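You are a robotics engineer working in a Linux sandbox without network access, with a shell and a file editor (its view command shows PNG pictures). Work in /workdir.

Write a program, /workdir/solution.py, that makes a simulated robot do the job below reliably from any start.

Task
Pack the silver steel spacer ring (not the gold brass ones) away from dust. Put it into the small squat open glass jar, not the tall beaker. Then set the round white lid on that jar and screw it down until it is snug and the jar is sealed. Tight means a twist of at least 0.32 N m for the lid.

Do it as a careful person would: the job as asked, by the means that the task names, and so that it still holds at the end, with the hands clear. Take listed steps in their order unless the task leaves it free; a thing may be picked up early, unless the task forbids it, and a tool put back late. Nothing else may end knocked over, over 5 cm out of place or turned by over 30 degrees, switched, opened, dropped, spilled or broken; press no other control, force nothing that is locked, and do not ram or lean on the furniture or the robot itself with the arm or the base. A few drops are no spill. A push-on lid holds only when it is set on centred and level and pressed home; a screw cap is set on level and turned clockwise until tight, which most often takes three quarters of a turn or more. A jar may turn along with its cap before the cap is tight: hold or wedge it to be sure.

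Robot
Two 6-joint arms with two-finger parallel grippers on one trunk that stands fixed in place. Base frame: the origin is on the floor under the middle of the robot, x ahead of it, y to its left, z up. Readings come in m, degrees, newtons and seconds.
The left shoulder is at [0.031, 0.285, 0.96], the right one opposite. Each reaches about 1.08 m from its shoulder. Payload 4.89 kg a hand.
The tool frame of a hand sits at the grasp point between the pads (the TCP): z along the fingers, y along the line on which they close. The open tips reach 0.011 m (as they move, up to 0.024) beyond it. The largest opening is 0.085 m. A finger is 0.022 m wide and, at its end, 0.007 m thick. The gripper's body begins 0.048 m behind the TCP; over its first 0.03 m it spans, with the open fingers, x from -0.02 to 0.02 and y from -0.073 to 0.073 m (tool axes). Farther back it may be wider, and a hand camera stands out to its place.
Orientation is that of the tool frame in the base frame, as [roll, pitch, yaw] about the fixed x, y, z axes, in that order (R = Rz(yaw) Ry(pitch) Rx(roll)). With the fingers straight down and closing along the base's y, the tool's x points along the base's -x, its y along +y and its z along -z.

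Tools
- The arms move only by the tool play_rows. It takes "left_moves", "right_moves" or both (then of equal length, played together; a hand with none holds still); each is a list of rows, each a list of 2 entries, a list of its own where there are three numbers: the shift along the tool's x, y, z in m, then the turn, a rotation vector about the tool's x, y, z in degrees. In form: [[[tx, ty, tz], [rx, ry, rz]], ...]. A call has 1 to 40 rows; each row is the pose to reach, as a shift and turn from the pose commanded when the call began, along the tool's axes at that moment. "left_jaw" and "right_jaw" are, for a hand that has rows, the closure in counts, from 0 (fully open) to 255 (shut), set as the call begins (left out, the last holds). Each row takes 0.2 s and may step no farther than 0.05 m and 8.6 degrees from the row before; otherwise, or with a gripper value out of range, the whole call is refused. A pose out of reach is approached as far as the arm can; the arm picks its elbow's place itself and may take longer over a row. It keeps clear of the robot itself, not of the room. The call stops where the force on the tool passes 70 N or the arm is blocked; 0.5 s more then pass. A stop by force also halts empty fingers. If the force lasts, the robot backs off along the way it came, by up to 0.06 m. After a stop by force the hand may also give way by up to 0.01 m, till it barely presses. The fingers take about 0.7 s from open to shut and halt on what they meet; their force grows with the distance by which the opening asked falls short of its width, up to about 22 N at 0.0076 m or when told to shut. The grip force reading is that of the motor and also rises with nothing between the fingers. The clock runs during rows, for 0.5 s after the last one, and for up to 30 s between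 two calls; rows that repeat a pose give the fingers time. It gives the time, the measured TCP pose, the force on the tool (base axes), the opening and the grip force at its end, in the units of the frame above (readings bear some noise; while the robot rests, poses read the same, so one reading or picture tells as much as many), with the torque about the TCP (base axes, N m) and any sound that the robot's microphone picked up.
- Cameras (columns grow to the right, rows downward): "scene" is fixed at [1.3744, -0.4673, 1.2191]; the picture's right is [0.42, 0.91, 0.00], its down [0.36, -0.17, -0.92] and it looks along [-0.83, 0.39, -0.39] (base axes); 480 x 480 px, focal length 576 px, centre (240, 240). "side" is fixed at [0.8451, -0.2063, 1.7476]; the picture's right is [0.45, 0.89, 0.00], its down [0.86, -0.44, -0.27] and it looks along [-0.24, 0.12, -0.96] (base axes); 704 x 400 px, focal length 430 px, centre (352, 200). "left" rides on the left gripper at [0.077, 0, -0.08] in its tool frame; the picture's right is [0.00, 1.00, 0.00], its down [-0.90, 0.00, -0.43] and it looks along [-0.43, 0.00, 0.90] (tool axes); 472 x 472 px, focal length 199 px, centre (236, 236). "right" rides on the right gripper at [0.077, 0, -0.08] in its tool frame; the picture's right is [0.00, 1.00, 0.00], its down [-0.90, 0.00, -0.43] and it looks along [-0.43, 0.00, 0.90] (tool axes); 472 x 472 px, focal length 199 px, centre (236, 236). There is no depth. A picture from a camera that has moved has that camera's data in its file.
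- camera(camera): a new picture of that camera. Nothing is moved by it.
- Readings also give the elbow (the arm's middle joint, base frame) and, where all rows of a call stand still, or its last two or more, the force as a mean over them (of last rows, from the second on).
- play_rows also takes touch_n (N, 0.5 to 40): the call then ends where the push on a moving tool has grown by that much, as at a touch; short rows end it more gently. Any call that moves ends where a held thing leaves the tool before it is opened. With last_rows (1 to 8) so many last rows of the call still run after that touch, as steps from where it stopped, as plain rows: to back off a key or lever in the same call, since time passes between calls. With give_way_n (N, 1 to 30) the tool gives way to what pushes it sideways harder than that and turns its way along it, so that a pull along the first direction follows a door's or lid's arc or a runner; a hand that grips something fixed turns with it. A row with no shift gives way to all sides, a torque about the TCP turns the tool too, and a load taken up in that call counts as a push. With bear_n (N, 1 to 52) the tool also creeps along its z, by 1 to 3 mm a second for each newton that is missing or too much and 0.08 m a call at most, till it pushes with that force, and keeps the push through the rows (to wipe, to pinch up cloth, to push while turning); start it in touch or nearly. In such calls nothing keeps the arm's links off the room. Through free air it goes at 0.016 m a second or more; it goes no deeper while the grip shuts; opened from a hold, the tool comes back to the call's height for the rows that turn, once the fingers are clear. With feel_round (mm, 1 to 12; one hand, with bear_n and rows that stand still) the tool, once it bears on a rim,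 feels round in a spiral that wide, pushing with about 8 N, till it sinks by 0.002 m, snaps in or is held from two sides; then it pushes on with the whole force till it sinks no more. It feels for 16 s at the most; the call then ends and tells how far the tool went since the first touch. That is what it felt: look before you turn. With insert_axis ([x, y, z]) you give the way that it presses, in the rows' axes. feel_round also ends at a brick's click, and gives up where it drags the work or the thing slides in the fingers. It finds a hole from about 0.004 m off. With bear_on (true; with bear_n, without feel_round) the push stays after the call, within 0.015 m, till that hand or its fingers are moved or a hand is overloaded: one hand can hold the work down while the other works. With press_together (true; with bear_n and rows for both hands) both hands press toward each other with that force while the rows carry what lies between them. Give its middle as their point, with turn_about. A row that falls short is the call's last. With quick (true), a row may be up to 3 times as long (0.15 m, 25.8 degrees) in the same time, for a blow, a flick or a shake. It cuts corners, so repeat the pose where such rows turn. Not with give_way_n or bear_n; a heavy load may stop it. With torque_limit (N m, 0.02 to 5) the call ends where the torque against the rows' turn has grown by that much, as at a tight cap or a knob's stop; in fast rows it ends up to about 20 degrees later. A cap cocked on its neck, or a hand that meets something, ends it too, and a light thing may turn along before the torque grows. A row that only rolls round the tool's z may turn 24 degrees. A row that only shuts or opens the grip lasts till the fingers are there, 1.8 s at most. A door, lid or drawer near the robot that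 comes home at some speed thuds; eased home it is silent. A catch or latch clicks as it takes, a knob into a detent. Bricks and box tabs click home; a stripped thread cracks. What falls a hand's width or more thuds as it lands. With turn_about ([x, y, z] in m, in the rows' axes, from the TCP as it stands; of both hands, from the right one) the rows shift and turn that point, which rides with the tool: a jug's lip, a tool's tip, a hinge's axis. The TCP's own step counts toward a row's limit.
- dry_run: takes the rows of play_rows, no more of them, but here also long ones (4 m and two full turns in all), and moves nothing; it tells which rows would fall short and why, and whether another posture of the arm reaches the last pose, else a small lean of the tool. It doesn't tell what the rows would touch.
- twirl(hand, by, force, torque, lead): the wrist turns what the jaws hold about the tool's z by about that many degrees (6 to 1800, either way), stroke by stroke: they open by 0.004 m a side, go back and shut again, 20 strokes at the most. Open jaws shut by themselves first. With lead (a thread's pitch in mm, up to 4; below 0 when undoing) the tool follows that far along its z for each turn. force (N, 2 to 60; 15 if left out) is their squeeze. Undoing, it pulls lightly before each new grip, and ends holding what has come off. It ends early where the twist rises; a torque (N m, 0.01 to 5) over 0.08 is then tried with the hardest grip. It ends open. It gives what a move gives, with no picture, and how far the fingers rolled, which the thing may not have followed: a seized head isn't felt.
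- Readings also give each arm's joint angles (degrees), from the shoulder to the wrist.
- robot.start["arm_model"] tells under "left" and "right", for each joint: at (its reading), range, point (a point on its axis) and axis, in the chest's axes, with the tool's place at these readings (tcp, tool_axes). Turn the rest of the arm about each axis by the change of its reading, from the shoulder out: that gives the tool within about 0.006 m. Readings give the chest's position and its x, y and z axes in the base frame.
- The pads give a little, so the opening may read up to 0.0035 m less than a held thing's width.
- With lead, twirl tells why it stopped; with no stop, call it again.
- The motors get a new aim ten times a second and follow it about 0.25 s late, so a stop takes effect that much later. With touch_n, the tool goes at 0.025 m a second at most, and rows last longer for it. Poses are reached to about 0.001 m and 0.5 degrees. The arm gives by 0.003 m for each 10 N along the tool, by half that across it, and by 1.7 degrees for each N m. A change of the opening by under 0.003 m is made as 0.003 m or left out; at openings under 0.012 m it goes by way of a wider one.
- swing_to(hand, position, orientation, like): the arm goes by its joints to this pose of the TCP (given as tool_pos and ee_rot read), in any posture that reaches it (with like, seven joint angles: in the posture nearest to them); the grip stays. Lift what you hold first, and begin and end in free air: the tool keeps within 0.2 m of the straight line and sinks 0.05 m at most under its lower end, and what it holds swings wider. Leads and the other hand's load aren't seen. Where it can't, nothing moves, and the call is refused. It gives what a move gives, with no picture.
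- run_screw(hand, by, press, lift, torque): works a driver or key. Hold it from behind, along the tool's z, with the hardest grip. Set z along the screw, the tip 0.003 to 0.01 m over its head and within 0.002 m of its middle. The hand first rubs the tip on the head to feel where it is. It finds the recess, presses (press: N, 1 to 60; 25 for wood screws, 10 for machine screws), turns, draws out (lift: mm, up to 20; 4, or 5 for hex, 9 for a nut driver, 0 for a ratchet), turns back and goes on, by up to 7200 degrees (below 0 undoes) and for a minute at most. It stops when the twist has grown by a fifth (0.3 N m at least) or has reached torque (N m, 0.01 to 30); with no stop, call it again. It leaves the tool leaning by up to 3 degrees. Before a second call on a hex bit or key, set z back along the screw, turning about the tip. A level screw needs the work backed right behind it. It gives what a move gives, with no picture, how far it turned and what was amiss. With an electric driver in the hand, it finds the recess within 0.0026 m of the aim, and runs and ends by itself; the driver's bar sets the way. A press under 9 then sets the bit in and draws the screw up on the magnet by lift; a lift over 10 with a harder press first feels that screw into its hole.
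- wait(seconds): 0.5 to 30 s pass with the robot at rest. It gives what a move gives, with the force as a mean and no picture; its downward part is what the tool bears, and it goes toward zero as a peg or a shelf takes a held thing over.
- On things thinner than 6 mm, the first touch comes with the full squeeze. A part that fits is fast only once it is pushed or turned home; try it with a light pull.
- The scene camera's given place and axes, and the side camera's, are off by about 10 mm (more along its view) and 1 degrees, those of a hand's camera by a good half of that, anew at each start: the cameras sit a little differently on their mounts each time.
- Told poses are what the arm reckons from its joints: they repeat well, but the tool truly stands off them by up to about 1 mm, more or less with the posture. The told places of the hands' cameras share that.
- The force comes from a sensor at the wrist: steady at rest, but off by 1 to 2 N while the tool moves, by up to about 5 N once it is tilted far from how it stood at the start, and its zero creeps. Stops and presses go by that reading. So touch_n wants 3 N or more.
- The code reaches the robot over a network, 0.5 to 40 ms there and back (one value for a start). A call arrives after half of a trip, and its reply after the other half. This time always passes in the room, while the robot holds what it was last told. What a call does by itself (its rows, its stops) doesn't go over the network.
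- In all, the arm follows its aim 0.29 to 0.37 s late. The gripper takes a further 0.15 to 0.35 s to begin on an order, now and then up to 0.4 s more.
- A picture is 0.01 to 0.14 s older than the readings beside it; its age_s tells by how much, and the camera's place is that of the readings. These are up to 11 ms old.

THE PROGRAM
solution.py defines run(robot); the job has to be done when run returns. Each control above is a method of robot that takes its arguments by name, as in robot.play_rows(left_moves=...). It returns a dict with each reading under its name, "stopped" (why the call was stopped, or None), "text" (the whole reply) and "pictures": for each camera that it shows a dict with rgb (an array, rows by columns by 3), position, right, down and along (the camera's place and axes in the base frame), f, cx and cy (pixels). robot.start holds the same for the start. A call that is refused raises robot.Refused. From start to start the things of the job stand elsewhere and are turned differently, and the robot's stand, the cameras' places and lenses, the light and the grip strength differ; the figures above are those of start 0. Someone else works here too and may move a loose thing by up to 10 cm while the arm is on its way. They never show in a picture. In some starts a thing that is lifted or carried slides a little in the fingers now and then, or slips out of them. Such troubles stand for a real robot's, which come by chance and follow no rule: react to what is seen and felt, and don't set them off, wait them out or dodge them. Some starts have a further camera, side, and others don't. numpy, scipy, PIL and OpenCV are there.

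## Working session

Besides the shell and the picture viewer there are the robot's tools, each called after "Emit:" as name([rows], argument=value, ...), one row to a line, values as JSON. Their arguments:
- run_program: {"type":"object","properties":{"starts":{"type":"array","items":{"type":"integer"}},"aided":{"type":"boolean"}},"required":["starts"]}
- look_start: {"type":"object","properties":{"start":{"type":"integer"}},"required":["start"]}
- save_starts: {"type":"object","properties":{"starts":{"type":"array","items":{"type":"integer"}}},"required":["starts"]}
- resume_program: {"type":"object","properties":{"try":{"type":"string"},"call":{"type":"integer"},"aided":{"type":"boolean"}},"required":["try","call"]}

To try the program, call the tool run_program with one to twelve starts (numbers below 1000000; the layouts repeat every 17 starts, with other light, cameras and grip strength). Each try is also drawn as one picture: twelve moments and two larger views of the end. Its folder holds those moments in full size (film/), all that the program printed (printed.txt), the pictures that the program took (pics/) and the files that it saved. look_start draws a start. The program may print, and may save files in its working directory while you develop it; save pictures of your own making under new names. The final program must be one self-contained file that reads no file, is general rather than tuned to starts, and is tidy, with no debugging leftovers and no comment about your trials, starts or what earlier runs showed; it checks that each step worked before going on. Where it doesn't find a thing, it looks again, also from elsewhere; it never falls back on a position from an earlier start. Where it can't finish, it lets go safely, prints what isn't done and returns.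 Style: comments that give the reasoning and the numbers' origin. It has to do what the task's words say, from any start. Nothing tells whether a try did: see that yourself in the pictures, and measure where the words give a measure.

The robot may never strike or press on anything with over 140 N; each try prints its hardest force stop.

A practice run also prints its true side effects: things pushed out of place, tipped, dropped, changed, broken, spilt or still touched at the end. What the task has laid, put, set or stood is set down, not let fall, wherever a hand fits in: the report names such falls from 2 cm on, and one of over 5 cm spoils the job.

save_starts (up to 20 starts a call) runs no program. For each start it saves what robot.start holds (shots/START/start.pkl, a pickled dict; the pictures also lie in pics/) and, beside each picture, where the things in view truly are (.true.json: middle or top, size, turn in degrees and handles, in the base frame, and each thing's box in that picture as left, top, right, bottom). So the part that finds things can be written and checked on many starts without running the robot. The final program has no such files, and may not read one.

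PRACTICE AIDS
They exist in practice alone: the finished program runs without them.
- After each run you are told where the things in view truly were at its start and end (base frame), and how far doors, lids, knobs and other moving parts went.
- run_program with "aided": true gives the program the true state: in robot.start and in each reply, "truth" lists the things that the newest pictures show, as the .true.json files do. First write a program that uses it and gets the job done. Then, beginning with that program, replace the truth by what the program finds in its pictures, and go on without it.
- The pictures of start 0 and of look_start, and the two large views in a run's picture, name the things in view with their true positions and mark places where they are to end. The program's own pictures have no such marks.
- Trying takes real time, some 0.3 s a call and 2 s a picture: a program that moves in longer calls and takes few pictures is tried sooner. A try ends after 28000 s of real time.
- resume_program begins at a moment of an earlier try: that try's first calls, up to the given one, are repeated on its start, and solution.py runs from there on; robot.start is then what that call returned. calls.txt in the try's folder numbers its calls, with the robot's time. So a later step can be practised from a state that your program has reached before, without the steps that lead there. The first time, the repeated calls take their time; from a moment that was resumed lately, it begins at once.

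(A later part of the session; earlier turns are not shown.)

```bash
cd /workdir; cat build.sh; cat lg.sh; wc -l src/*; cat src/a_head.py src/b_vision.py
```

```text
#!/bin/bash
cd /workdir
cat src/a_head.py src/b_vision.py src/c_arm.py src/d_job.py > main.py
if [ "$1" = clean ]; then cp main.py solution.py; else cat main.py src/z_dev.py $1 > solution.py; fi
python3 -m py_compile solution.py && wc -l main.py
#!/bin/bash
# lg.sh run from to
awk -v a=$2 -v b=${3:-99999} '$1>=a && $1<=b' runs/$1/dev.txt | grep -v -e calibrate -e 'views_from' -e ' 0.42 \[' -e ' 0.55 \[' | sed -e 's/np.float64//g' -e 's/array//g' -e 's/  */ /g' -e 's/; the commanded pose.*//' -e 's/the force on the tool changed by as much as was asked/TOUCH/' -e 's/stopped in row/row/' -e 's/ cpu 0\..$//' -e "s/'touch_n': /t/" | cut -c1-${W:-200}
  103 src/a_head.py
  357 src/b_vision.py
  162 src/c_arm.py
  627 src/d_job.py
   93 src/z_dev.py
 1342 total
"""Pack the steel spacer in the small glass jar and screw the lid down.

The hand cameras map the bench and find the three things by their round edges. One hand lowers
the spacer into the jar and sets the lid on. Then one hand holds the jar from the side while the
other turns the lid until its wrist feels the twist that the task asks for, with a margin.

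Lengths are in metres and angles in degrees. Heights count from the bench top. A pose is
(x, y, z, yaw, lean_x, lean_y): the tool points straight down, is leant by a level rotation vector
and then turned about the vertical. Such poses can be blended in a straight line.
"""
from collections import namedtuple

import cv2
import numpy as np
from scipy.spatial import cKDTree
from scipy.spatial.distance import cdist
from scipy.spatial.transform import Rotation

# Radii and heights are those of the parts. The edges are the circles (radius, height) that each
# shows from above. `sure` is the edge score (0 to 1) that lies between the part and look-alikes.
Thing = namedtuple("Thing", "name radius height edges sure")
SPACER = Thing("steel spacer", 0.0125, 0.011,
               ((0.0035, 0.012), (0.0118, 0.012), (0.013, 0.003)), 0.54)
LID = Thing("lid", 0.022, 0.013, ((0.021, 0.013), (0.0225, 0.003)), 0.25)
JAR = Thing("jar", 0.026, 0.053,
            ((0.019, 0.040), (0.0215, 0.042), (0.026, 0.026), (0.0185, 0.050), (0.0265, 0.004)), 0.42)
CAPPED = Thing("jar with its lid", 0.026, 0.060, ((0.021, 0.059), (0.0225, 0.050)), 0.25)

# A thing in a hand: the middle of its foot in the tool frame, and the tilt that keeps it level.
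Load = namedtuple("Load", "thing foot tilt")

JAR_FLOOR = 0.004      # thickness of the jar's bottom
LID_SEAT = 0.0465      # the lid's lower rim as it rests on the start of the thread
PITCH = 0.004          # the lid sinks by this much in a full turn
TIGHT = 0.32           # N m, from the task
SNUG = 0.48            # N m aimed for: half as much again covers the sensor's error

OPEN = 0.0852          # largest opening of the jaws
CAMERA = np.array([0.077, 0.0, -0.08])     # hand camera in the tool frame
DOWN = np.diag([-1.0, 1.0, -1.0])          # tool axes with the fingers straight down
UP = np.array([0.0, 0.0, 1.0])


class Hitch(Exception):
    """A step did not go as planned; it may work when tried afresh."""


class Stuck(Exception):
    """The job cannot be finished."""


def wrap(angle):
    return (angle + 180) % 360 - 180


def heading(vector):
    return np.degrees(np.arctan2(vector[1], vector[0]))


def direction(angle):
    return np.array([np.cos(np.radians(angle)), np.sin(np.radians(angle)), 0.0])


def turn(vector):
    return Rotation.from_rotvec(vector, degrees=True).as_matrix()


def axes(pose):
    return turn(UP * pose[3]) @ turn([pose[4], pose[5], 0]) @ DOWN


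def pose_of(position, frame, near_yaw):
    """The pose of a tool frame, with the yaw that lies within half a turn of near_yaw."""
    back = -frame[:, 2]
    lean = direction(heading(back) + 90) * np.degrees(np.arccos(np.clip(back[2], -1, 1)))
    yaw = near_yaw + wrap(heading(turn(-lean) @ -frame[:, 0]) - near_yaw)
    return np.r_[position, yaw, (turn(-UP * yaw) @ lean)[:2]]


def shifted(pose, shift):
    return np.r_[pose[:3] + shift, pose[3:]]


def above(pose, rise):
    """The pose `rise` higher on its line of approach: plumb for 15 mm, then along the fingers."""
    along = axes(pose)[:, 2]
    slope = along / along[2] if along[2] < -0.6 else UP          # a level hand rises plumb
    return shifted(pose, min(rise, 0.015) * UP + max(rise - 0.015, 0) * slope)


def spun(pose, angle):
    """The pose turned about the tool's own axis."""
    return np.r_[pose[:3], pose[3] + angle, (turn(-UP * angle) @ np.r_[pose[4:], 0])[:2]]


def between(poses, step, angle):
    """Poses along a chain of straight stretches, at most step and angle apart."""
    out = []
    for a, b in zip(poses, poses[1:]):
        swing = abs(b[3] - a[3]) + np.linalg.norm(b[4:] - a[4:])
        count = int(np.ceil(max(np.linalg.norm(b[:3] - a[:3]) / step, swing / angle, 1e-6)))
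        out += list(np.linspace(a, b, count + 1)[1:])
    return out


# ------------------------------------------------------------------------------------ pictures

class Grid:
    """A square raster on a level plane; rows run along x and columns along y."""

    def __init__(self, centre, reach, cell):
        half = int(round(reach / cell))
        self.corner = np.asarray(centre[:2]) - half * cell
        self.cell, self.size = cell, 2 * half + 1

    def place(self, index):
        return self.corner + self.cell * np.asarray(index)

    def index(self, place):
        steps = np.rint((np.asarray(place)[..., :2] - self.corner) / self.cell).astype(int)
        return tuple(np.clip(steps, 0, self.size - 1).T)

    def distance(self, place):
        x, y = (self.corner - place[:2])[:, None] + self.cell * np.arange(self.size)
        return np.hypot(x[:, None], y[None, :])


def band(image, fine, coarse):
    return cv2.GaussianBlur(image, (0, 0), fine) - cv2.GaussianBlur(image, (0, 0), coarse)


def vertex(before, peak, after):
    """Where a parabola through three evenly spaced values has its top."""
    return 0.5 * (before - after) / min(before - 2 * peak + after, -1e-9)


class View:
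    """One picture of a hand camera. `mount` is that camera's shift and turn off its told place."""

    def __init__(self, picture, mount, opening, holding):
        self.mount, self.rgb = mount, picture["rgb"]
        self.told_at = np.array(picture["position"])
        self.told_axes = np.column_stack([picture["right"], picture["down"], picture["along"]])
        self.lens = np.array([[picture["f"], 0, picture["cx"] - 0.5],
                              [0, picture["f"], picture["cy"] - 0.5], [0, 0, 1]])
        # In the logarithm, contrast does not depend on exposure; 12 counts calm the dark grain.
        self.grey = np.log(self.rgb.astype(np.float32).mean(2) + 12)
        self.texture = band(self.grey, 0.7, 2.5)
        # Fingers and what they hold fill the lower half, but for a gap between open fingers.
        self.mask = np.zeros(self.grey.shape, np.uint8)
        self.mask[3:238 if holding else 256, 3:-3] = 1
        if opening == OPEN:
            cv2.fillPoly(self.mask, [np.array([[182, 255], [290, 255], [316, 388], [156, 388]])], 1)
        self.white = np.percentile(self.grey[self.mask > 0], 90)

    def camera(self):
        return (self.told_at + self.told_axes @ self.mount[:3],
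                self.told_axes @ Rotation.from_rotvec(self.mount[3:]).as_matrix())

    def project(self, points):
        at, frame = self.camera()
        rays = (points - at) @ frame @ self.lens.T
        return rays[..., :2] / np.maximum(rays[..., 2:], 1e-6)

    def lift(self, pixels, z):
        """The points at the levels z that show at these pixels."""
        at, frame = self.camera()
        rays = np.c_[pixels, np.ones(len(pixels))] @ np.linalg.inv(self.lens).T @ frame.T
        return at + rays * ((z - at[2]) / np.minimum(rays[:, 2], -1e-6))[:, None]

    def plane(self, z):
        """The homography from (x, y) on the level z to pixels."""
        at, frame = self.camera()
        return self.lens @ frame.T @ np.array([[1, 0, -at[0]], [0, 1, -at[1]], [0, 0, z - at[2]]])

    def flat(self, image, grid, z, method=cv2.INTER_LINEAR):
        """The image as a plan of the level z."""
        raster = np.array([[0, grid.cell, grid.corner[0]], [grid.cell, 0, grid.corner[1]], [0, 0, 1]])
        return cv2.warpPerspective(image, self.plane(z) @ raster, (grid.size, grid.size),
                                   flags=method | cv2.WARP_INVERSE_MAP, borderMode=cv2.BORDER_REPLICATE)

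    def covers(self, grid, z):
        """The cells in view; beyond 58 degrees from the vertical they are too smeared to use."""
        at = self.camera()[0]
        steep = grid.distance(at) < (at[2] - z) * np.tan(np.radians(58))
        return steep & (self.flat(self.mask, grid, z, cv2.INTER_NEAREST) > 0)


def sweep(view, others, low, high):
    """Levels from low to high, and for each how well the other views match every pixel there."""
    eye = view.camera()[0][2]
    # Steps of 0.08 in inverse depth shift the picture by under a pixel on a 5 cm baseline.
    levels = eye - 1 / np.arange(1 / (eye - low), 1 / (eye - high), 0.08)
    own = view.texture[:390]
    size, window = own.shape[::-1], (5, 5)
    power = cv2.blur(own * own, window) + 0.02 ** 2      # contrast under 2 % is grain
    scores = np.zeros((len(levels),) + own.shape, np.float32)
    for score, z in zip(scores, levels):
        count = np.zeros(own.shape, np.uint8)
        for other in others:
            warp = other.plane(z) @ np.linalg.inv(view.plane(z))
            seen = cv2.warpPerspective(other.mask, warp, size, flags=cv2.WARP_INVERSE_MAP)
            theirs = cv2.warpPerspective(other.texture, warp, size,
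                                         flags=cv2.WARP_INVERSE_MAP | cv2.INTER_LINEAR)
            score += seen * 2 * cv2.blur(own * theirs, window) / (power + cv2.blur(theirs * theirs, window))
            count += seen
        score *= view.mask[:390] / np.maximum(count, 2).astype(np.float32)
    return levels, scores


def tie_points(first, second, z, reach):
    """Pixel pairs at which two views show the same patch of bench, up to `reach` cells apart."""
    grid = Grid((first.told_at + second.told_at) / 2, 0.55, 0.002)
    a, b = (band(view.flat(view.grey, grid, z), 0.8, 3) for view in (first, second))
    half = 13                                            # a patch spans two of the bench's holes
    shared = (first.covers(grid, z) & second.covers(grid, z)).astype(np.uint8)
    shared = cv2.erode(shared, np.ones((2 * half + 5,) * 2), borderValue=0)
    wide, ties = half + reach, []
    for i, j in np.argwhere(shared[wide:-wide:22, wide:-wide:22]) * 22 + wide:
        fit = cv2.matchTemplate(b[i - wide:i + wide + 1, j - wide:j + wide + 1],
                                a[i - half:i + half + 1, j - half:j + half + 1], cv2.TM_CCOEFF_NORMED)
        u, v = np.unravel_index(fit.argmax(), fit.shape)
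        if fit[u, v] > 0.7 and 0 < u < 2 * reach and 0 < v < 2 * reach:
            shift = np.array([u + vertex(*fit[u - 1:u + 2, v]), v + vertex(*fit[u, v - 1:v + 2])]) - reach
            ties.append([*first.project(np.r_[grid.place((i, j)), z]),
                         *second.project(np.r_[grid.place(shift + (i, j)), z])])
    return first, second, np.array(ties).reshape(-1, 4)


def edge_maps(views, grid, z):
    """Edge direction, edge density, brightness and number of views on the level z.

    The direction is a complex number of twice its angle, so that light-to-dark and dark-to-light
    add up. Only edges that truly lie on this level fall on the same cells in all views.
    """
    edges, density, light, count = 0, 0, 0, 0
    for view in views:
        plan = cv2.GaussianBlur(view.flat(view.grey, grid, z), (0, 0), max(0.8, 0.0008 / grid.cell))
        seen = view.covers(grid, z)
        slope = (cv2.Sobel(plan, -1, 0, 1) + 1j * cv2.Sobel(plan, -1, 1, 0)) / (8000 * grid.cell)
        edge = seen * slope ** 2 / (abs(slope) ** 2 + 0.015 ** 2)     # 1.5 % a mm is a faint edge
        edges, density = edges + edge, density + abs(edge)
        light, count = light + seen * (plan - view.white), count + seen
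    shared = np.maximum(count, 1).astype(np.float32)
    # Glare wipes an edge out in some views, so blank views weigh less than those that show it.
    return edges / (0.6 * density + 0.4 * shared), density / shared, light / shared, count


def likeness(thing, views, grid, z):
    """For each cell, how much the views look like this thing standing there on the level z."""
    maps = [edge_maps(views, grid, z + height) for _, height in thing.edges]
    half = int(0.03 / grid.cell)
    offset = np.add.outer(np.arange(-half, half + 1), 1j * np.arange(-half, half + 1))
    rings = []
    for (radius, _), (edges, *_) in zip(thing.edges, maps):
        ring = np.maximum(0, 1 - abs(abs(offset) - radius / grid.cell)) * np.exp(2j * np.angle(offset))
        ring /= abs(ring).sum()
        rings.append(cv2.filter2D(edges.real.copy(), -1, ring.real)
                     + cv2.filter2D(edges.imag.copy(), -1, ring.imag))
    if thing is JAR:
        score = np.mean(rings, 0)
    elif thing is SPACER:       # both the bore and the outline must be there
        score = np.sqrt(np.maximum(rings[0], 0) * np.maximum(rings[1] + rings[2], 0) / 2)
    else:                       # the lid's top is blank and at least 70 % as light as the bench
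        disc = (abs(offset) < 0.017 / grid.cell).astype(np.float32)
        busy, light = (cv2.filter2D(part, -1, disc / disc.sum()) for part in maps[0][1:3])
        score = (2 * rings[0] + rings[1]) / 3 - busy + np.minimum(0, light + 0.35)
    return score * (maps[0][3] >= min(3, len(views)))


def is_golden(views, place, z):
    """Whether a ring's top is redder than blue by a quarter, also against the bench round it."""
    grid = Grid(place, 0.03, 0.001)
    radius, tints = grid.distance(place), [0.0]
    top, bench = (radius > 0.0045) & (radius < 0.0105), radius > 0.02
    for view in views:
        if view.covers(grid, z + SPACER.height)[top].all():
            plan = view.flat(view.rgb, grid, z + SPACER.height) + 8.0
            warmth = np.log(plan[..., 0] / plan[..., 2])
            tints.append(warmth[top].mean() - max(0, np.median(warmth[bench])))
    return np.percentile(tints, 75) > 0.25


def sightings(thing, views, z, centre, reach, cell):
    """The few best (score, place) for a thing within reach of a centre, the best first."""
    grid = Grid(centre, reach + 0.03, cell)
    score = likeness(thing, views, grid, z)
    left, found = np.where(grid.distance(centre) <= reach, score, 0), []
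    for _ in range(4):
        i, j = np.unravel_index(left.argmax(), left.shape)
        if left[i, j] <= 0.1:
            break
        fine = np.clip([vertex(*score[i - 1:i + 2, j]), vertex(*score[i, j - 1:j + 2])], -0.5, 0.5)
        place = grid.place(fine + (i, j))
        if not (thing is SPACER and is_golden(views, place, z)):
            found.append((float(score[i, j]), place))
        left[grid.distance(place) < 0.03] = 0
    return found


# --------------------------------------------------------------------------------------- bench

class Bench:
    """What is known of the workplace: its level, its extent and what stands on it."""

    TALL = 0.21        # the close scans measure no higher; what reaches this may go on upward

    def __init__(self):
        self.mounts = {"left": np.zeros(6), "right": np.zeros(6)}
        self.z = None
        self.prior = None                          # expected level and its uncertainty
        self.felt = False
        self.ties, self.views = [], []
        self.grid = Grid((0.3, 0.0), 1.5, 0.004)
        self.bare = np.zeros((self.grid.size,) * 2, bool)
        self.heights = np.zeros(self.bare.shape, np.float32)
        self.places = {}                           # where the things of the job stand
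        self.tree = None

    def guess_level(self, view, others):
        """Take the level on which most pixels of some parallel views agree as the bench top."""
        eye = view.camera()[0][2]
        levels, scores = sweep(view, others, eye - 0.75, eye - 0.2)
        best = scores.argmax(0)[scores.max(0) > 0.7]
        votes = np.bincount(best, minlength=len(levels))
        if votes.max() > 1500:                     # about a hand's area of bench
            self.z = levels[best[abs(best - votes.argmax()) <= 1]].mean()
            self.prior = self.z, 0.02

    def felt_at(self, z):
        """A fingertip has touched the bench: that settles its level better than pictures do."""
        self.prior, self.felt = (z, 0.0002), True
        self.adjust(self.ties, (0.003, 0.001, 0.0007))

    def calibrate(self, views):
        """Fit the camera mounts and the level so that the bench looks the same from all views.

        The holes repeat every 25 mm, so neighbouring views, which differ least, go first.
        """
        near = [tie_points(a, b, self.z, 6) for a, b in zip(views, views[1:])]
        if sum(len(pixels) for _, _, pixels in near) < 30:
            return False
        self.adjust(self.ties + near, (0.008, 0.004, 0.002, 0.001, 0.001))
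        pairs = list(zip(views, views[1:])) + list(zip(views, views[3:]))
        for view in views[::3] if self.views else ():
            pairs.append((view, min(self.views, key=lambda old: np.linalg.norm(old.told_at - view.told_at))))
        self.ties += [tie_points(a, b, self.z, 4) for a, b in pairs]
        self.adjust(self.ties, (0.003, 0.002, 0.001, 0.0007, 0.0007))
        self.views += views
        return True

    def adjust(self, ties, tolerances):
        """Gauss-Newton steps; ties that miss by more than the step's tolerance count less."""
        def misses(values):
            self.mounts["left"][:], self.mounts["right"][:], self.z = values[:6], values[6:12], values[12]
            return np.concatenate([(a.lift(pixels[:, :2], self.z) - b.lift(pixels[:, 2:], self.z))[:, :2]
                                   for a, b, pixels in ties])

        values = np.r_[self.mounts["left"], self.mounts["right"], self.z]
        expected = np.r_[np.zeros(12), self.prior[0]]
        spread = np.r_[np.tile([0.005] * 3 + [0.009] * 3, 2), self.prior[1]]    # 5 mm, half a degree
        for tolerance in tolerances:
            miss = misses(values)
            weight = 500 / (1 + (miss ** 2).sum(1, keepdims=True) / tolerance ** 2)
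            slopes = [((misses(values + step) - miss) * weight).ravel() / 1e-5 for step in 1e-5 * np.eye(13)]
            values = values + np.linalg.lstsq(
                np.r_[np.transpose(slopes), np.diag(1 / spread)],
                np.r_[-(miss * weight).ravel(), (expected - values) / spread], rcond=None)[0]
        misses(values)
        self.tree = None

    def surface(self, views):
        """Points on the things in a run of views, kept where more views confirm than refute them."""
        depths = []
        for k, view in enumerate(views):
            others = views[max(0, k - 2):k] + views[k + 1:k + 3]
            levels, scores = sweep(view, others, self.z, view.camera()[0][2] - 0.09)
            best = scores.max(0)
            depth = np.where(best - scores[0] > 0.15, levels[scores.argmax(0)], self.z)
            depths.append(np.where(best > 0.5, depth, np.nan))
        kept = []
        for view, depth in zip(views, depths):
            pixels = np.argwhere(np.isfinite(depth))
            points = view.lift(pixels[:, ::-1], depth[tuple(pixels.T)])
            points = points[np.linalg.norm(points - view.told_at, axis=1) < 0.75]
            agree, refute = np.zeros((2, len(points)))
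            for other, theirs in zip(views, depths):
                if other is not view:
                    u, v = np.clip(np.rint(other.project(points)), 0, np.array(theirs.shape[::-1]) - 1).astype(int).T
                    agree += abs(theirs[v, u] - points[:, 2]) < 0.009      # one step of the sweep
                    refute += theirs[v, u] < points[:, 2] - 0.009
            kept.append(points[(agree >= 2) & (agree > refute)])
        return np.concatenate(kept)

    def chart(self, views, centre, robot):
        """Enter a scan in the map. `robot` holds the arms' spheres, which are no obstacles."""
        points = self.surface(views)
        apart, nearest = cKDTree(robot[:, :3]).query(points)
        own_stand = (points[:, 0] < 0.17) & (abs(points[:, 1]) < 0.6)
        points = points[(apart > robot[nearest, 3] + 0.04) & ~own_stand]
        raised = points[:, 2] > self.z + 0.004
        bare, heights = np.zeros_like(self.bare), np.zeros_like(self.heights)
        bare[self.grid.index(points[~raised])] = True
        np.maximum.at(heights, self.grid.index(points[raised]), points[raised, 2] - self.z)
        # One hole taken for another leaves a speck: low at the scan's rim, or high in the air.
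        solid = cv2.morphologyEx((heights > 0).astype(np.uint8), cv2.MORPH_OPEN, np.ones((3, 3)))
        heights[(heights < 0.02) & (solid == 0)] = 0
        for level, least in ((0.14, 16), (0.0, 6)):
            blobs = cv2.connectedComponents((heights > level).astype(np.uint8))[1]
            speck = (np.bincount(blobs.ravel()) < least)[blobs]
            heights[speck] = cv2.medianBlur(np.where(speck, 0, heights), 5)[speck]
        self.heights[bare | (self.grid.distance(centre) < 0.1)] = 0
        self.heights = np.maximum(self.heights, heights)
        self.bare |= bare
        islands = cv2.connectedComponents((self.inland() > 0).astype(np.uint8))[1]
        self.heights[islands != 1 + np.bincount(islands.ravel(), minlength=2)[1:].argmax()] = 0
        for thing, place in list(self.places.items()):
            self.put(thing, place)
        self.tree = None

    def put(self, thing, place):
        """Note where a thing stands; from then on its true shape counts, not the rough map."""
        covered = self.grid.distance(place) < thing.radius + 0.007
        self.heights[covered & (self.heights < thing.height + 0.02)] = 0
        self.bare |= covered & (self.grid.distance(place) < thing.radius)
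        self.places[thing] = place
        self.tree = None

    def inland(self):
        """Each cell's distance from the bench's edge; gaps of up to 4 cm in the map are bridged."""
        top = cv2.morphologyEx((self.bare | (self.heights > 0)).astype(np.uint8), cv2.MORPH_CLOSE,
                               cv2.getStructuringElement(cv2.MORPH_ELLIPSE, (11, 11)))
        return cv2.distanceTransform(top, cv2.DIST_L2, 5) * self.grid.cell

    def obstacles(self):
        """Points on all that is mapped, taken as solid down to the bench, and on the robot's stand."""
        heights = np.where(self.heights > self.TALL, 0.8, self.heights)
        around = cv2.erode(heights, np.ones((3, 3)))
        cells = np.argwhere(heights > 0)
        points = [np.c_[self.grid.place(cells), self.z + heights[heights > 0]]]
        for height in np.r_[0.003:self.TALL:0.006, self.TALL:0.8:0.03]:
            wall = np.argwhere((heights > height) & (around < height))
            points.append(np.c_[self.grid.place(wall), np.full(len(wall), self.z + height)])
        # The front edge of the crossbar that carries the arms, and the mast between them.
        points.append([(0.15, y, 0.8) for y in np.arange(-0.55, 0.55, 0.01)])
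        points.append([(0.06, 0.0, z) for z in np.arange(0.8, 1.6, 0.01)])
        return np.concatenate(points)

    def clearance(self, spheres, without=None):
        """The least gap between spheres (x, y, z, radius) and anything but the bench top."""
        if self.tree is None:
            self.tree = cKDTree(self.obstacles())
        # The map is a cell too fat, and mounts are slimmer at the foot than they look from above.
        slim = np.where(spheres[:, 2] < self.z + 0.03, 0.003, 0)
        gaps = [self.tree.query(spheres[:, :3], distance_upper_bound=0.15)[0] + slim]
        for thing, place in self.places.items():
            if thing is not without:
                aside = np.linalg.norm(spheres[:, :2] - place, axis=1) - thing.radius
                gaps.append(np.hypot(np.maximum(aside, 0), np.maximum(spheres[:, 2] - self.z - thing.height, 0)))
        return min(0.08, (np.min(gaps, 0) - spheres[:, 3]).min())
```

```bash
cd /workdir; cat src/c_arm.py src/z_dev.py
```

```text
# ---------------------------------------------------------------------------------------- arms

def fingertip(opening):
    """How far the tips reach beyond the TCP: the fingers swing forward as they close."""
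    return np.interp(opening, (0.0, 0.032, 0.045, 0.052, 0.065, OPEN),
                     (0.0238, 0.0234, 0.0217, 0.0205, 0.0174, 0.0107))


def hand_spheres(opening):
    """Spheres (x, y, z, radius) in the tool frame that fill the gripper and its camera."""
    pad, tip = opening / 2, fingertip(opening)
    finger = [(x, pad + 0.0035, tip - back, 0.004) for x in (-0.007, 0, 0.007) for back in (0.004, 0.011, 0.018)]
    finger += [(x, pad + out, tip - back, radius) for x in (-0.005, 0.005) for out, back, radius in
               ((0.007, 0.027, 0.007), (0.013, 0.039, 0.010), (0.019, 0.052, 0.012))]
    finger += [(0, pad / 2 + 0.032, -0.06, 0.017), (0, pad / 4 + 0.042, -0.085, 0.017), (0, 0.015, -0.068, 0.02)]
    finger += [(-0.04, 0.007, z, 0.014) for z in (-0.093, -0.105)]                     # connector box
    finger += [(x, 0.011, z, 0.016) for x, z in ((0.073, -0.095), (0.092, -0.086))]    # camera
    body = [(0.05, 0, -0.11, 0.02), (0, 0, -0.115, 0.038), (0, 0, -0.15, 0.04), (0, 0, -0.19, 0.045)]
    return np.array(finger + [(x, -y, z, radius) for x, y, z, radius in finger] + body)


class Arm:
    """One arm: its kinematics (the link lengths are those of arm_model) and its motions."""

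    def __init__(self, robot, name):
        self.robot, self.name = robot, name
        self.side = 1 if name == "right" else -1
        model = robot.start["arm_model"][name]
        self.base = np.array(robot.start["chest position"]) + model["point"][0]
        self.limits = np.delete(model["range"], 2, axis=0)       # the third joint is a dummy
        self.flipped = False           # wrist folded over the top, to hold the tool nearly level
        self.opening = OPEN            # where the jaws came to rest; self.width is the newest reading
        self.shut = False
        self.load = None
        self.pose = np.zeros(6)
        self.read(robot.start)

    def read(self, reply):
        frame = Rotation.from_euler("xyz", reply[self.name + "_ee_rot"], degrees=True).as_matrix()
        self.pose = pose_of(reply[self.name + "_tool_pos"], frame, self.pose[3])
        self.width = reply[self.name + "_width"]
        self.force = np.array(reply[self.name + "_ft_force"])
        self.twist = reply[self.name + "_ft_torque"][2]
        return reply["stopped"]

    def bearing(self, place):
        """The heading from this arm's base to a place."""
        return heading(place[:2] - self.base[:2])

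    def span(self, place):
        return np.linalg.norm(place[:2] - self.base[:2])

    def posture(self, pose, flipped):
        """The joint angles for a pose and the corners of the arm's links; None if out of reach."""
        frame, flip = axes(pose), -1 if flipped else 1
        along = frame[:, 2]
        wrist = pose[:3] - 0.242 * along
        if self.span(wrist) < 0.2:
            return None
        swing = self.bearing(wrist) - np.degrees(np.arcsin(self.side * 0.134 / self.span(wrist)))
        ahead, inward = direction(swing), self.side * direction(swing + 90)
        pitch = np.arctan2(-flip * along @ ahead, -flip * along[2])
        link = ahead * np.cos(pitch) - UP * np.sin(pitch)
        knuckle = wrist - 0.1 * link
        out, rise = (knuckle - self.base) @ ahead, knuckle[2] - self.base[2]
        cosine = (out ** 2 + rise ** 2 - 0.425 ** 2 - 0.392 ** 2) / (2 * 0.425 * 0.392)
        if abs(cosine) > 1:
            return None
        bend = np.arccos(cosine)
        shoulder = np.arctan2(out, rise) - np.arctan2(0.392 * np.sin(bend), 0.425 + 0.392 * cosine)
        roll = np.arctan2(np.cross(link, along) @ frame[:, 0], -link @ frame[:, 0])
        joints = np.r_[self.side * swing, np.degrees([shoulder, bend, shoulder + bend - pitch,
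                                                      flip * np.arccos(along @ inward), self.side * roll])]
        joints[3] = (joints[3] + 76) % 360 - 76                  # into the middle of its range
        margin = np.array([8, 8, 12, 8, 8, 6])                   # a straight elbow is imprecise
        if (joints < self.limits[:, 0] + margin).any() or (joints > self.limits[:, 1] - margin).any():
            return None
        elbow = self.base + 0.425 * (ahead * np.sin(shoulder) + UP * np.cos(shoulder))
        return joints, (self.base + 0.138 * inward, elbow + 0.138 * inward, elbow,
                        knuckle - 0.134 * inward, knuckle, wrist)

    def spheres(self, pose, flipped, opening, load=None):
        """The arm, the hand and its load as spheres in the base frame; None if out of reach."""
        posture = self.posture(pose, flipped)
        if posture is None:
            return None
        corners, frame = posture[1], axes(pose)
        hand = hand_spheres(opening)
        parts = [np.c_[hand[:, :3] @ frame.T + pose[:3], hand[:, 3]]]
        for a, b, count in zip(corners, corners[1:], (6, 2, 7, 3, 3)):
            parts.append(np.c_[np.linspace(a, b, count + 1)[1:], np.full(count, 0.06)])
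        if load:
            thing, foot, _ = load
            parts.append([(*(pose[:3] + frame @ foot + (thing.radius - 0.006) * direction(angle) + height * UP), 0.007)
                          for angle in range(0, 360, 45) for height in np.arange(0.006, thing.height, 0.012)])
        return np.concatenate(parts)

    def now(self):
        """The spheres of the arm as it stands; of the hand alone if a joint is near its limit."""
        spheres = self.spheres(self.pose, self.flipped, self.opening)
        return np.array([[*(self.pose[:3] + 0.12 * UP), 0.15]]) if spheres is None else spheres

    def play(self, rows, **options):
        return self.read(self.robot.play_rows(**{self.name + "_moves": rows}, **options))

    def move(self, *targets, step=0.04, **options):
        """Go through poses in straight lines. Returns why it stopped early, or None."""
        path = between([self.pose, *targets], step, 8)
        path += [path[-1]] * 2                                   # comes to rest, for sharp pictures
        for first in range(0, len(path), 38):
            start, frame = self.pose[:3], axes(self.pose)
            batch = path[first:first + 38]
            rows = [[list(frame.T @ (pose[:3] - start)),
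                     list(Rotation.from_matrix(frame.T @ axes(pose)).as_rotvec(degrees=True))] for pose in batch]
            self.pose = batch[len(batch) // 2]                   # wherever it ends, the yaw is near this
            stopped = self.play(rows, **options)
            if stopped:
                return stopped
        return None

    def go(self, *targets, **options):
        """A move that has to arrive."""
        stopped = self.move(*targets, **options)
        if stopped or np.linalg.norm(self.pose[:3] - targets[-1][:3]) > 0.004:
            raise Hitch(f"the {self.name} arm stopped short ({stopped})")

    def swing(self, pose, flipped):
        """Go to a pose by the joints, which lets the wrist fold the other way."""
        reply = self.robot.swing_to(
            hand=self.name, position=list(pose[:3]), like=list(np.insert(self.posture(pose, flipped)[0], 2, 0)),
            orientation=list(Rotation.from_matrix(axes(pose)).as_euler("xyz", degrees=True)))
        self.pose, self.flipped = pose, reply[self.name + "_joint angles"][5] < 0
        if self.read(reply) or self.flipped != flipped:
            raise Hitch(f"the {self.name} wrist did not fold over")

    def jaws(self, opening):
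        self.play([[[0, 0, 0], [0, 0, 0]]], **{self.name + "_jaw": int(round(255 * (1 - opening / OPEN)))})
        self.opening, self.shut = opening or self.width, opening == 0

    def holds(self, thing):
        """Whether the jaws rest on something as wide as this thing; the pads give by up to 3.5 mm."""
        return -0.0045 < self.width - 2 * thing.radius < 0.002

    def take_up(self, thing, foot, tilt):
        """Note that the jaws hold a thing whose foot is at this point; they have centred it."""
        self.load = Load(thing, axes(self.pose).T @ (foot - self.pose[:3]) * (1, 0, 1), tilt)

    def foot(self):
        return self.pose[:3] + axes(self.pose) @ self.load.foot

    def feel_down(self, pose, slack):
        """Sink onto a pose until something is touched, at most slack beyond it.

        Returns how far above the pose the touch came, or None. The last stretch goes at 5 mm a
        second, so that the arm's lag adds only a few newtons to the 4 N that count as a touch.
        """
        near = shifted(pose, (slack + 0.002) * UP)
        stopped = self.pose[2] > near[2] and self.move(near, step=0.004, touch_n=5)
        stopped = stopped or self.move(shifted(pose, -slack * UP), step=0.001, touch_n=4)
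        return self.pose[2] - pose[2] if stopped else None


# ---- development hooks
import pickle as _pk, time as _tm, traceback as _tb
np.set_printoptions(precision=4,suppress=True,linewidth=200)
_L=open('dev.txt','w'); _S={'t':0,'T':{},'views':[],'tag':'','t0':_tm.time()}
def _p(*a): print('%6.1f'%_S['t'],*a,file=_L,flush=True)
_N={'steel spacer':'steel spacer','lid':'lid','jar':'crystal jar','jar with its lid':'lid'}
def _truth(r):
    for t in r.get('truth') or []:
        if t['name'] in('steel spacer','crystal jar') or (t['name']=='lid' and t['size'][0]>0.04):
            _S['T'][t['name']]=t
def _ts(): return ' '.join('%s %s y%d t%d'%(k[-3:],np.array(t['centre']),t['yaw'],t['tilt']) for k,t in _S['T'].items())
class _Rob:
    def __init__(s,r): s.r=r; s.start=r.start; s.Refused=r.Refused; _truth(r.start)
    def __getattr__(s,n):
        def f(**k):
            r=getattr(s.r,n)(**k); _truth(r); _S['n']=_S.get('n',0)+1
            if 'time' in r: _S['t']=r['time']
            if n=='camera':
                _S['views'].append(dict(r['pictures'][k['camera']],hand=k['camera'],tag=_S['tag'],T={a:dict(b) for a,b in _S['T'].items()},t=_S['t']))
            else:
                h=k.get('hand') or ('left' if 'left_moves' in k else 'right')
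                ex=[l[:200] for l in r['text'].split('\n') if l and not l.startswith(('left','right','chest','time'))]
                if _S['tag']!='views_from' or ex: _p('   ',n[:4],h[0],len(k.get(h+'_moves',[])),{a:b for a,b in k.items() if a in('touch_n','torque_limit',h+'_jaw')},np.array(r[h+'_tool_pos']),r[h+'_ee_rot'],'F',r[h+'_ft_force'],'Tz',r[h+'_ft_torque'][2],'w',r[h+'_width'],r[h+'_grip_force'],ex or '')
            return r
        return f
def _hook(cls,name,show=None):
    old=getattr(cls,name)
    def new(s,*a,**k):
        tag=_S['tag']; _S['tag']=name; t=_tm.process_time()
        if not show: _p('>',name,*[getattr(x,'name',np.round(x,4) if isinstance(x,np.ndarray) else x) for x in a if not isinstance(x,list)])
        try: r=old(s,*a,**k)
        except Exception as e: _p('!',name,repr(e)); raise
        finally: _S['tag']=tag
        if show: _p('=',name,show(s,a,r),'cpu %.1f'%(_tm.process_time()-t))
        return r
    setattr(cls,name,new)
for _n in('scan','views_from','travel','fold','pick','release','set_down','relay','pack','cover','seal','let_go','shift_jar','forget'): _hook(Job,_n)
_hook(Job,'sight',lambda s,a,r:(a[2].name,r,_ts()))
_hook(Job,'plan_carry',lambda s,a,r:r and (r[0].name,r[1],round(s.gap(r[0],r[1],2*a[0].radius+s.PLAY,without=a[0]),4)))
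_hook(Job,'plan_sealing',lambda s,a,r:(r[0].name,r[1:]))
_hook(Job,'screw',lambda s,a,r:r)
_hook(Job,'seat',lambda s,a,r:r)
_hook(Arm,'feel_down',lambda s,a,r:r)
_hook(Bench,'calibrate',lambda s,a,r:(r,round(s.z,4),np.round(np.r_[s.mounts['left'],s.mounts['right']]*1000,1)))
_hook(Bench,'felt_at',lambda s,a,r:(a,round(s.z,4)))
_hook(Bench,'guess_level',lambda s,a,r:s.z)
_sg=sightings
def sightings(thing,views,z,centre,reach,cell):
    r=_sg(thing,views,z,centre,reach,cell); T=_S['T'].get(_N[thing.name])
    _p('  see',thing.name,len(views),reach,[('%.2f'%a,'%.3f %.3f'%tuple(p) if T is None or np.linalg.norm(p-T['centre'][:2])>0.012 else 'ERR %.1f %.1f'%tuple((p-T['centre'][:2])*1000)) for a,p in r])
    return r
_sn=Job.snap
def _snap(s,arm):
    v=_sn(s,arm); _S['views'][-1].update(opening=arm.opening,load=arm.load and (arm.load[0].name,arm.load[1]),pose=arm.pose.copy(),z=s.bench.z); return v
Job.snap=_snap
_ji=Job.__init__
def _init(s,r): _ji(s,r); _S['job']=s
Job.__init__=_init
class _Pk(_pk.Pickler):
    def persistent_id(s,o):
        if isinstance(o,Thing): return ('T',o.name)
        if isinstance(o,_Rob): return ('R',)
        if isinstance(o,type) and o.__name__ in('Job','Arm','Bench','View','Grid','Load'): return ('C',o.__name__)
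class _Up(_pk.Unpickler):
    def persistent_load(s,k): return _S['rob'] if k[0]=='R' else globals()[k[1]] if k[0]=='C' else [t for t in(SPACER,LID,JAR,CAPPED) if t.name==k[1]][0]
def _gs(v): return {**{k:x for k,x in v.__dict__.items() if k not in('grey','texture')},'rgb':cv2.imencode('.png',v.rgb)[1],'mask':cv2.imencode('.png',v.mask)[1]}
def _ss(v,d):
    v.__dict__.update(d); v.rgb=cv2.imdecode(v.rgb,1); v.mask=cv2.imdecode(v.mask,0); v.grey=np.log(v.rgb.astype(np.float32).mean(2)+12); v.texture=band(v.grey,0.7,2.5)
View.__getstate__=_gs; View.__setstate__=_ss
_in=Job.insist
def _insist(s,step):
    _S['k']=_S.get('k',0)+1
    if _S['k']>1 and not _S.get('res'):
        s.bench.tree=None; _Pk(open('state%d_call%d.pkl'%(_S['k'],_S['n']),'wb')).dump(s)
    return _in(s,step)
Job.insist=_insist
_run=run
def _resume(path,steps):
    def f(rob):
        _S['rob']=rob; _S['res']=1; job=_S['job']=_Up(open(path,'rb')).load()
        try:
            for n in steps: job.insist(getattr(job,n))
        except (Hitch,Stuck,rob.Refused) as t: print('Stopped',t)
        job.withdraw()
    return f
def run(robot):
    try: _run(_Rob(robot))
    except Exception: _tb.print_exc(); _p(_tb.format_exc())
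    b=_S['job'].bench; _p('END',_ts(),'real',_tm.time()-_S['t0'],'cpu',_tm.process_time())
    for v in _S['views']: v['rgb']=cv2.imencode('.png',v['rgb'])[1]
    _pk.dump((_S['views'],b.mounts,b.z,b.heights.astype(np.float16),b.bare),open('log.pkl','wb'))
```

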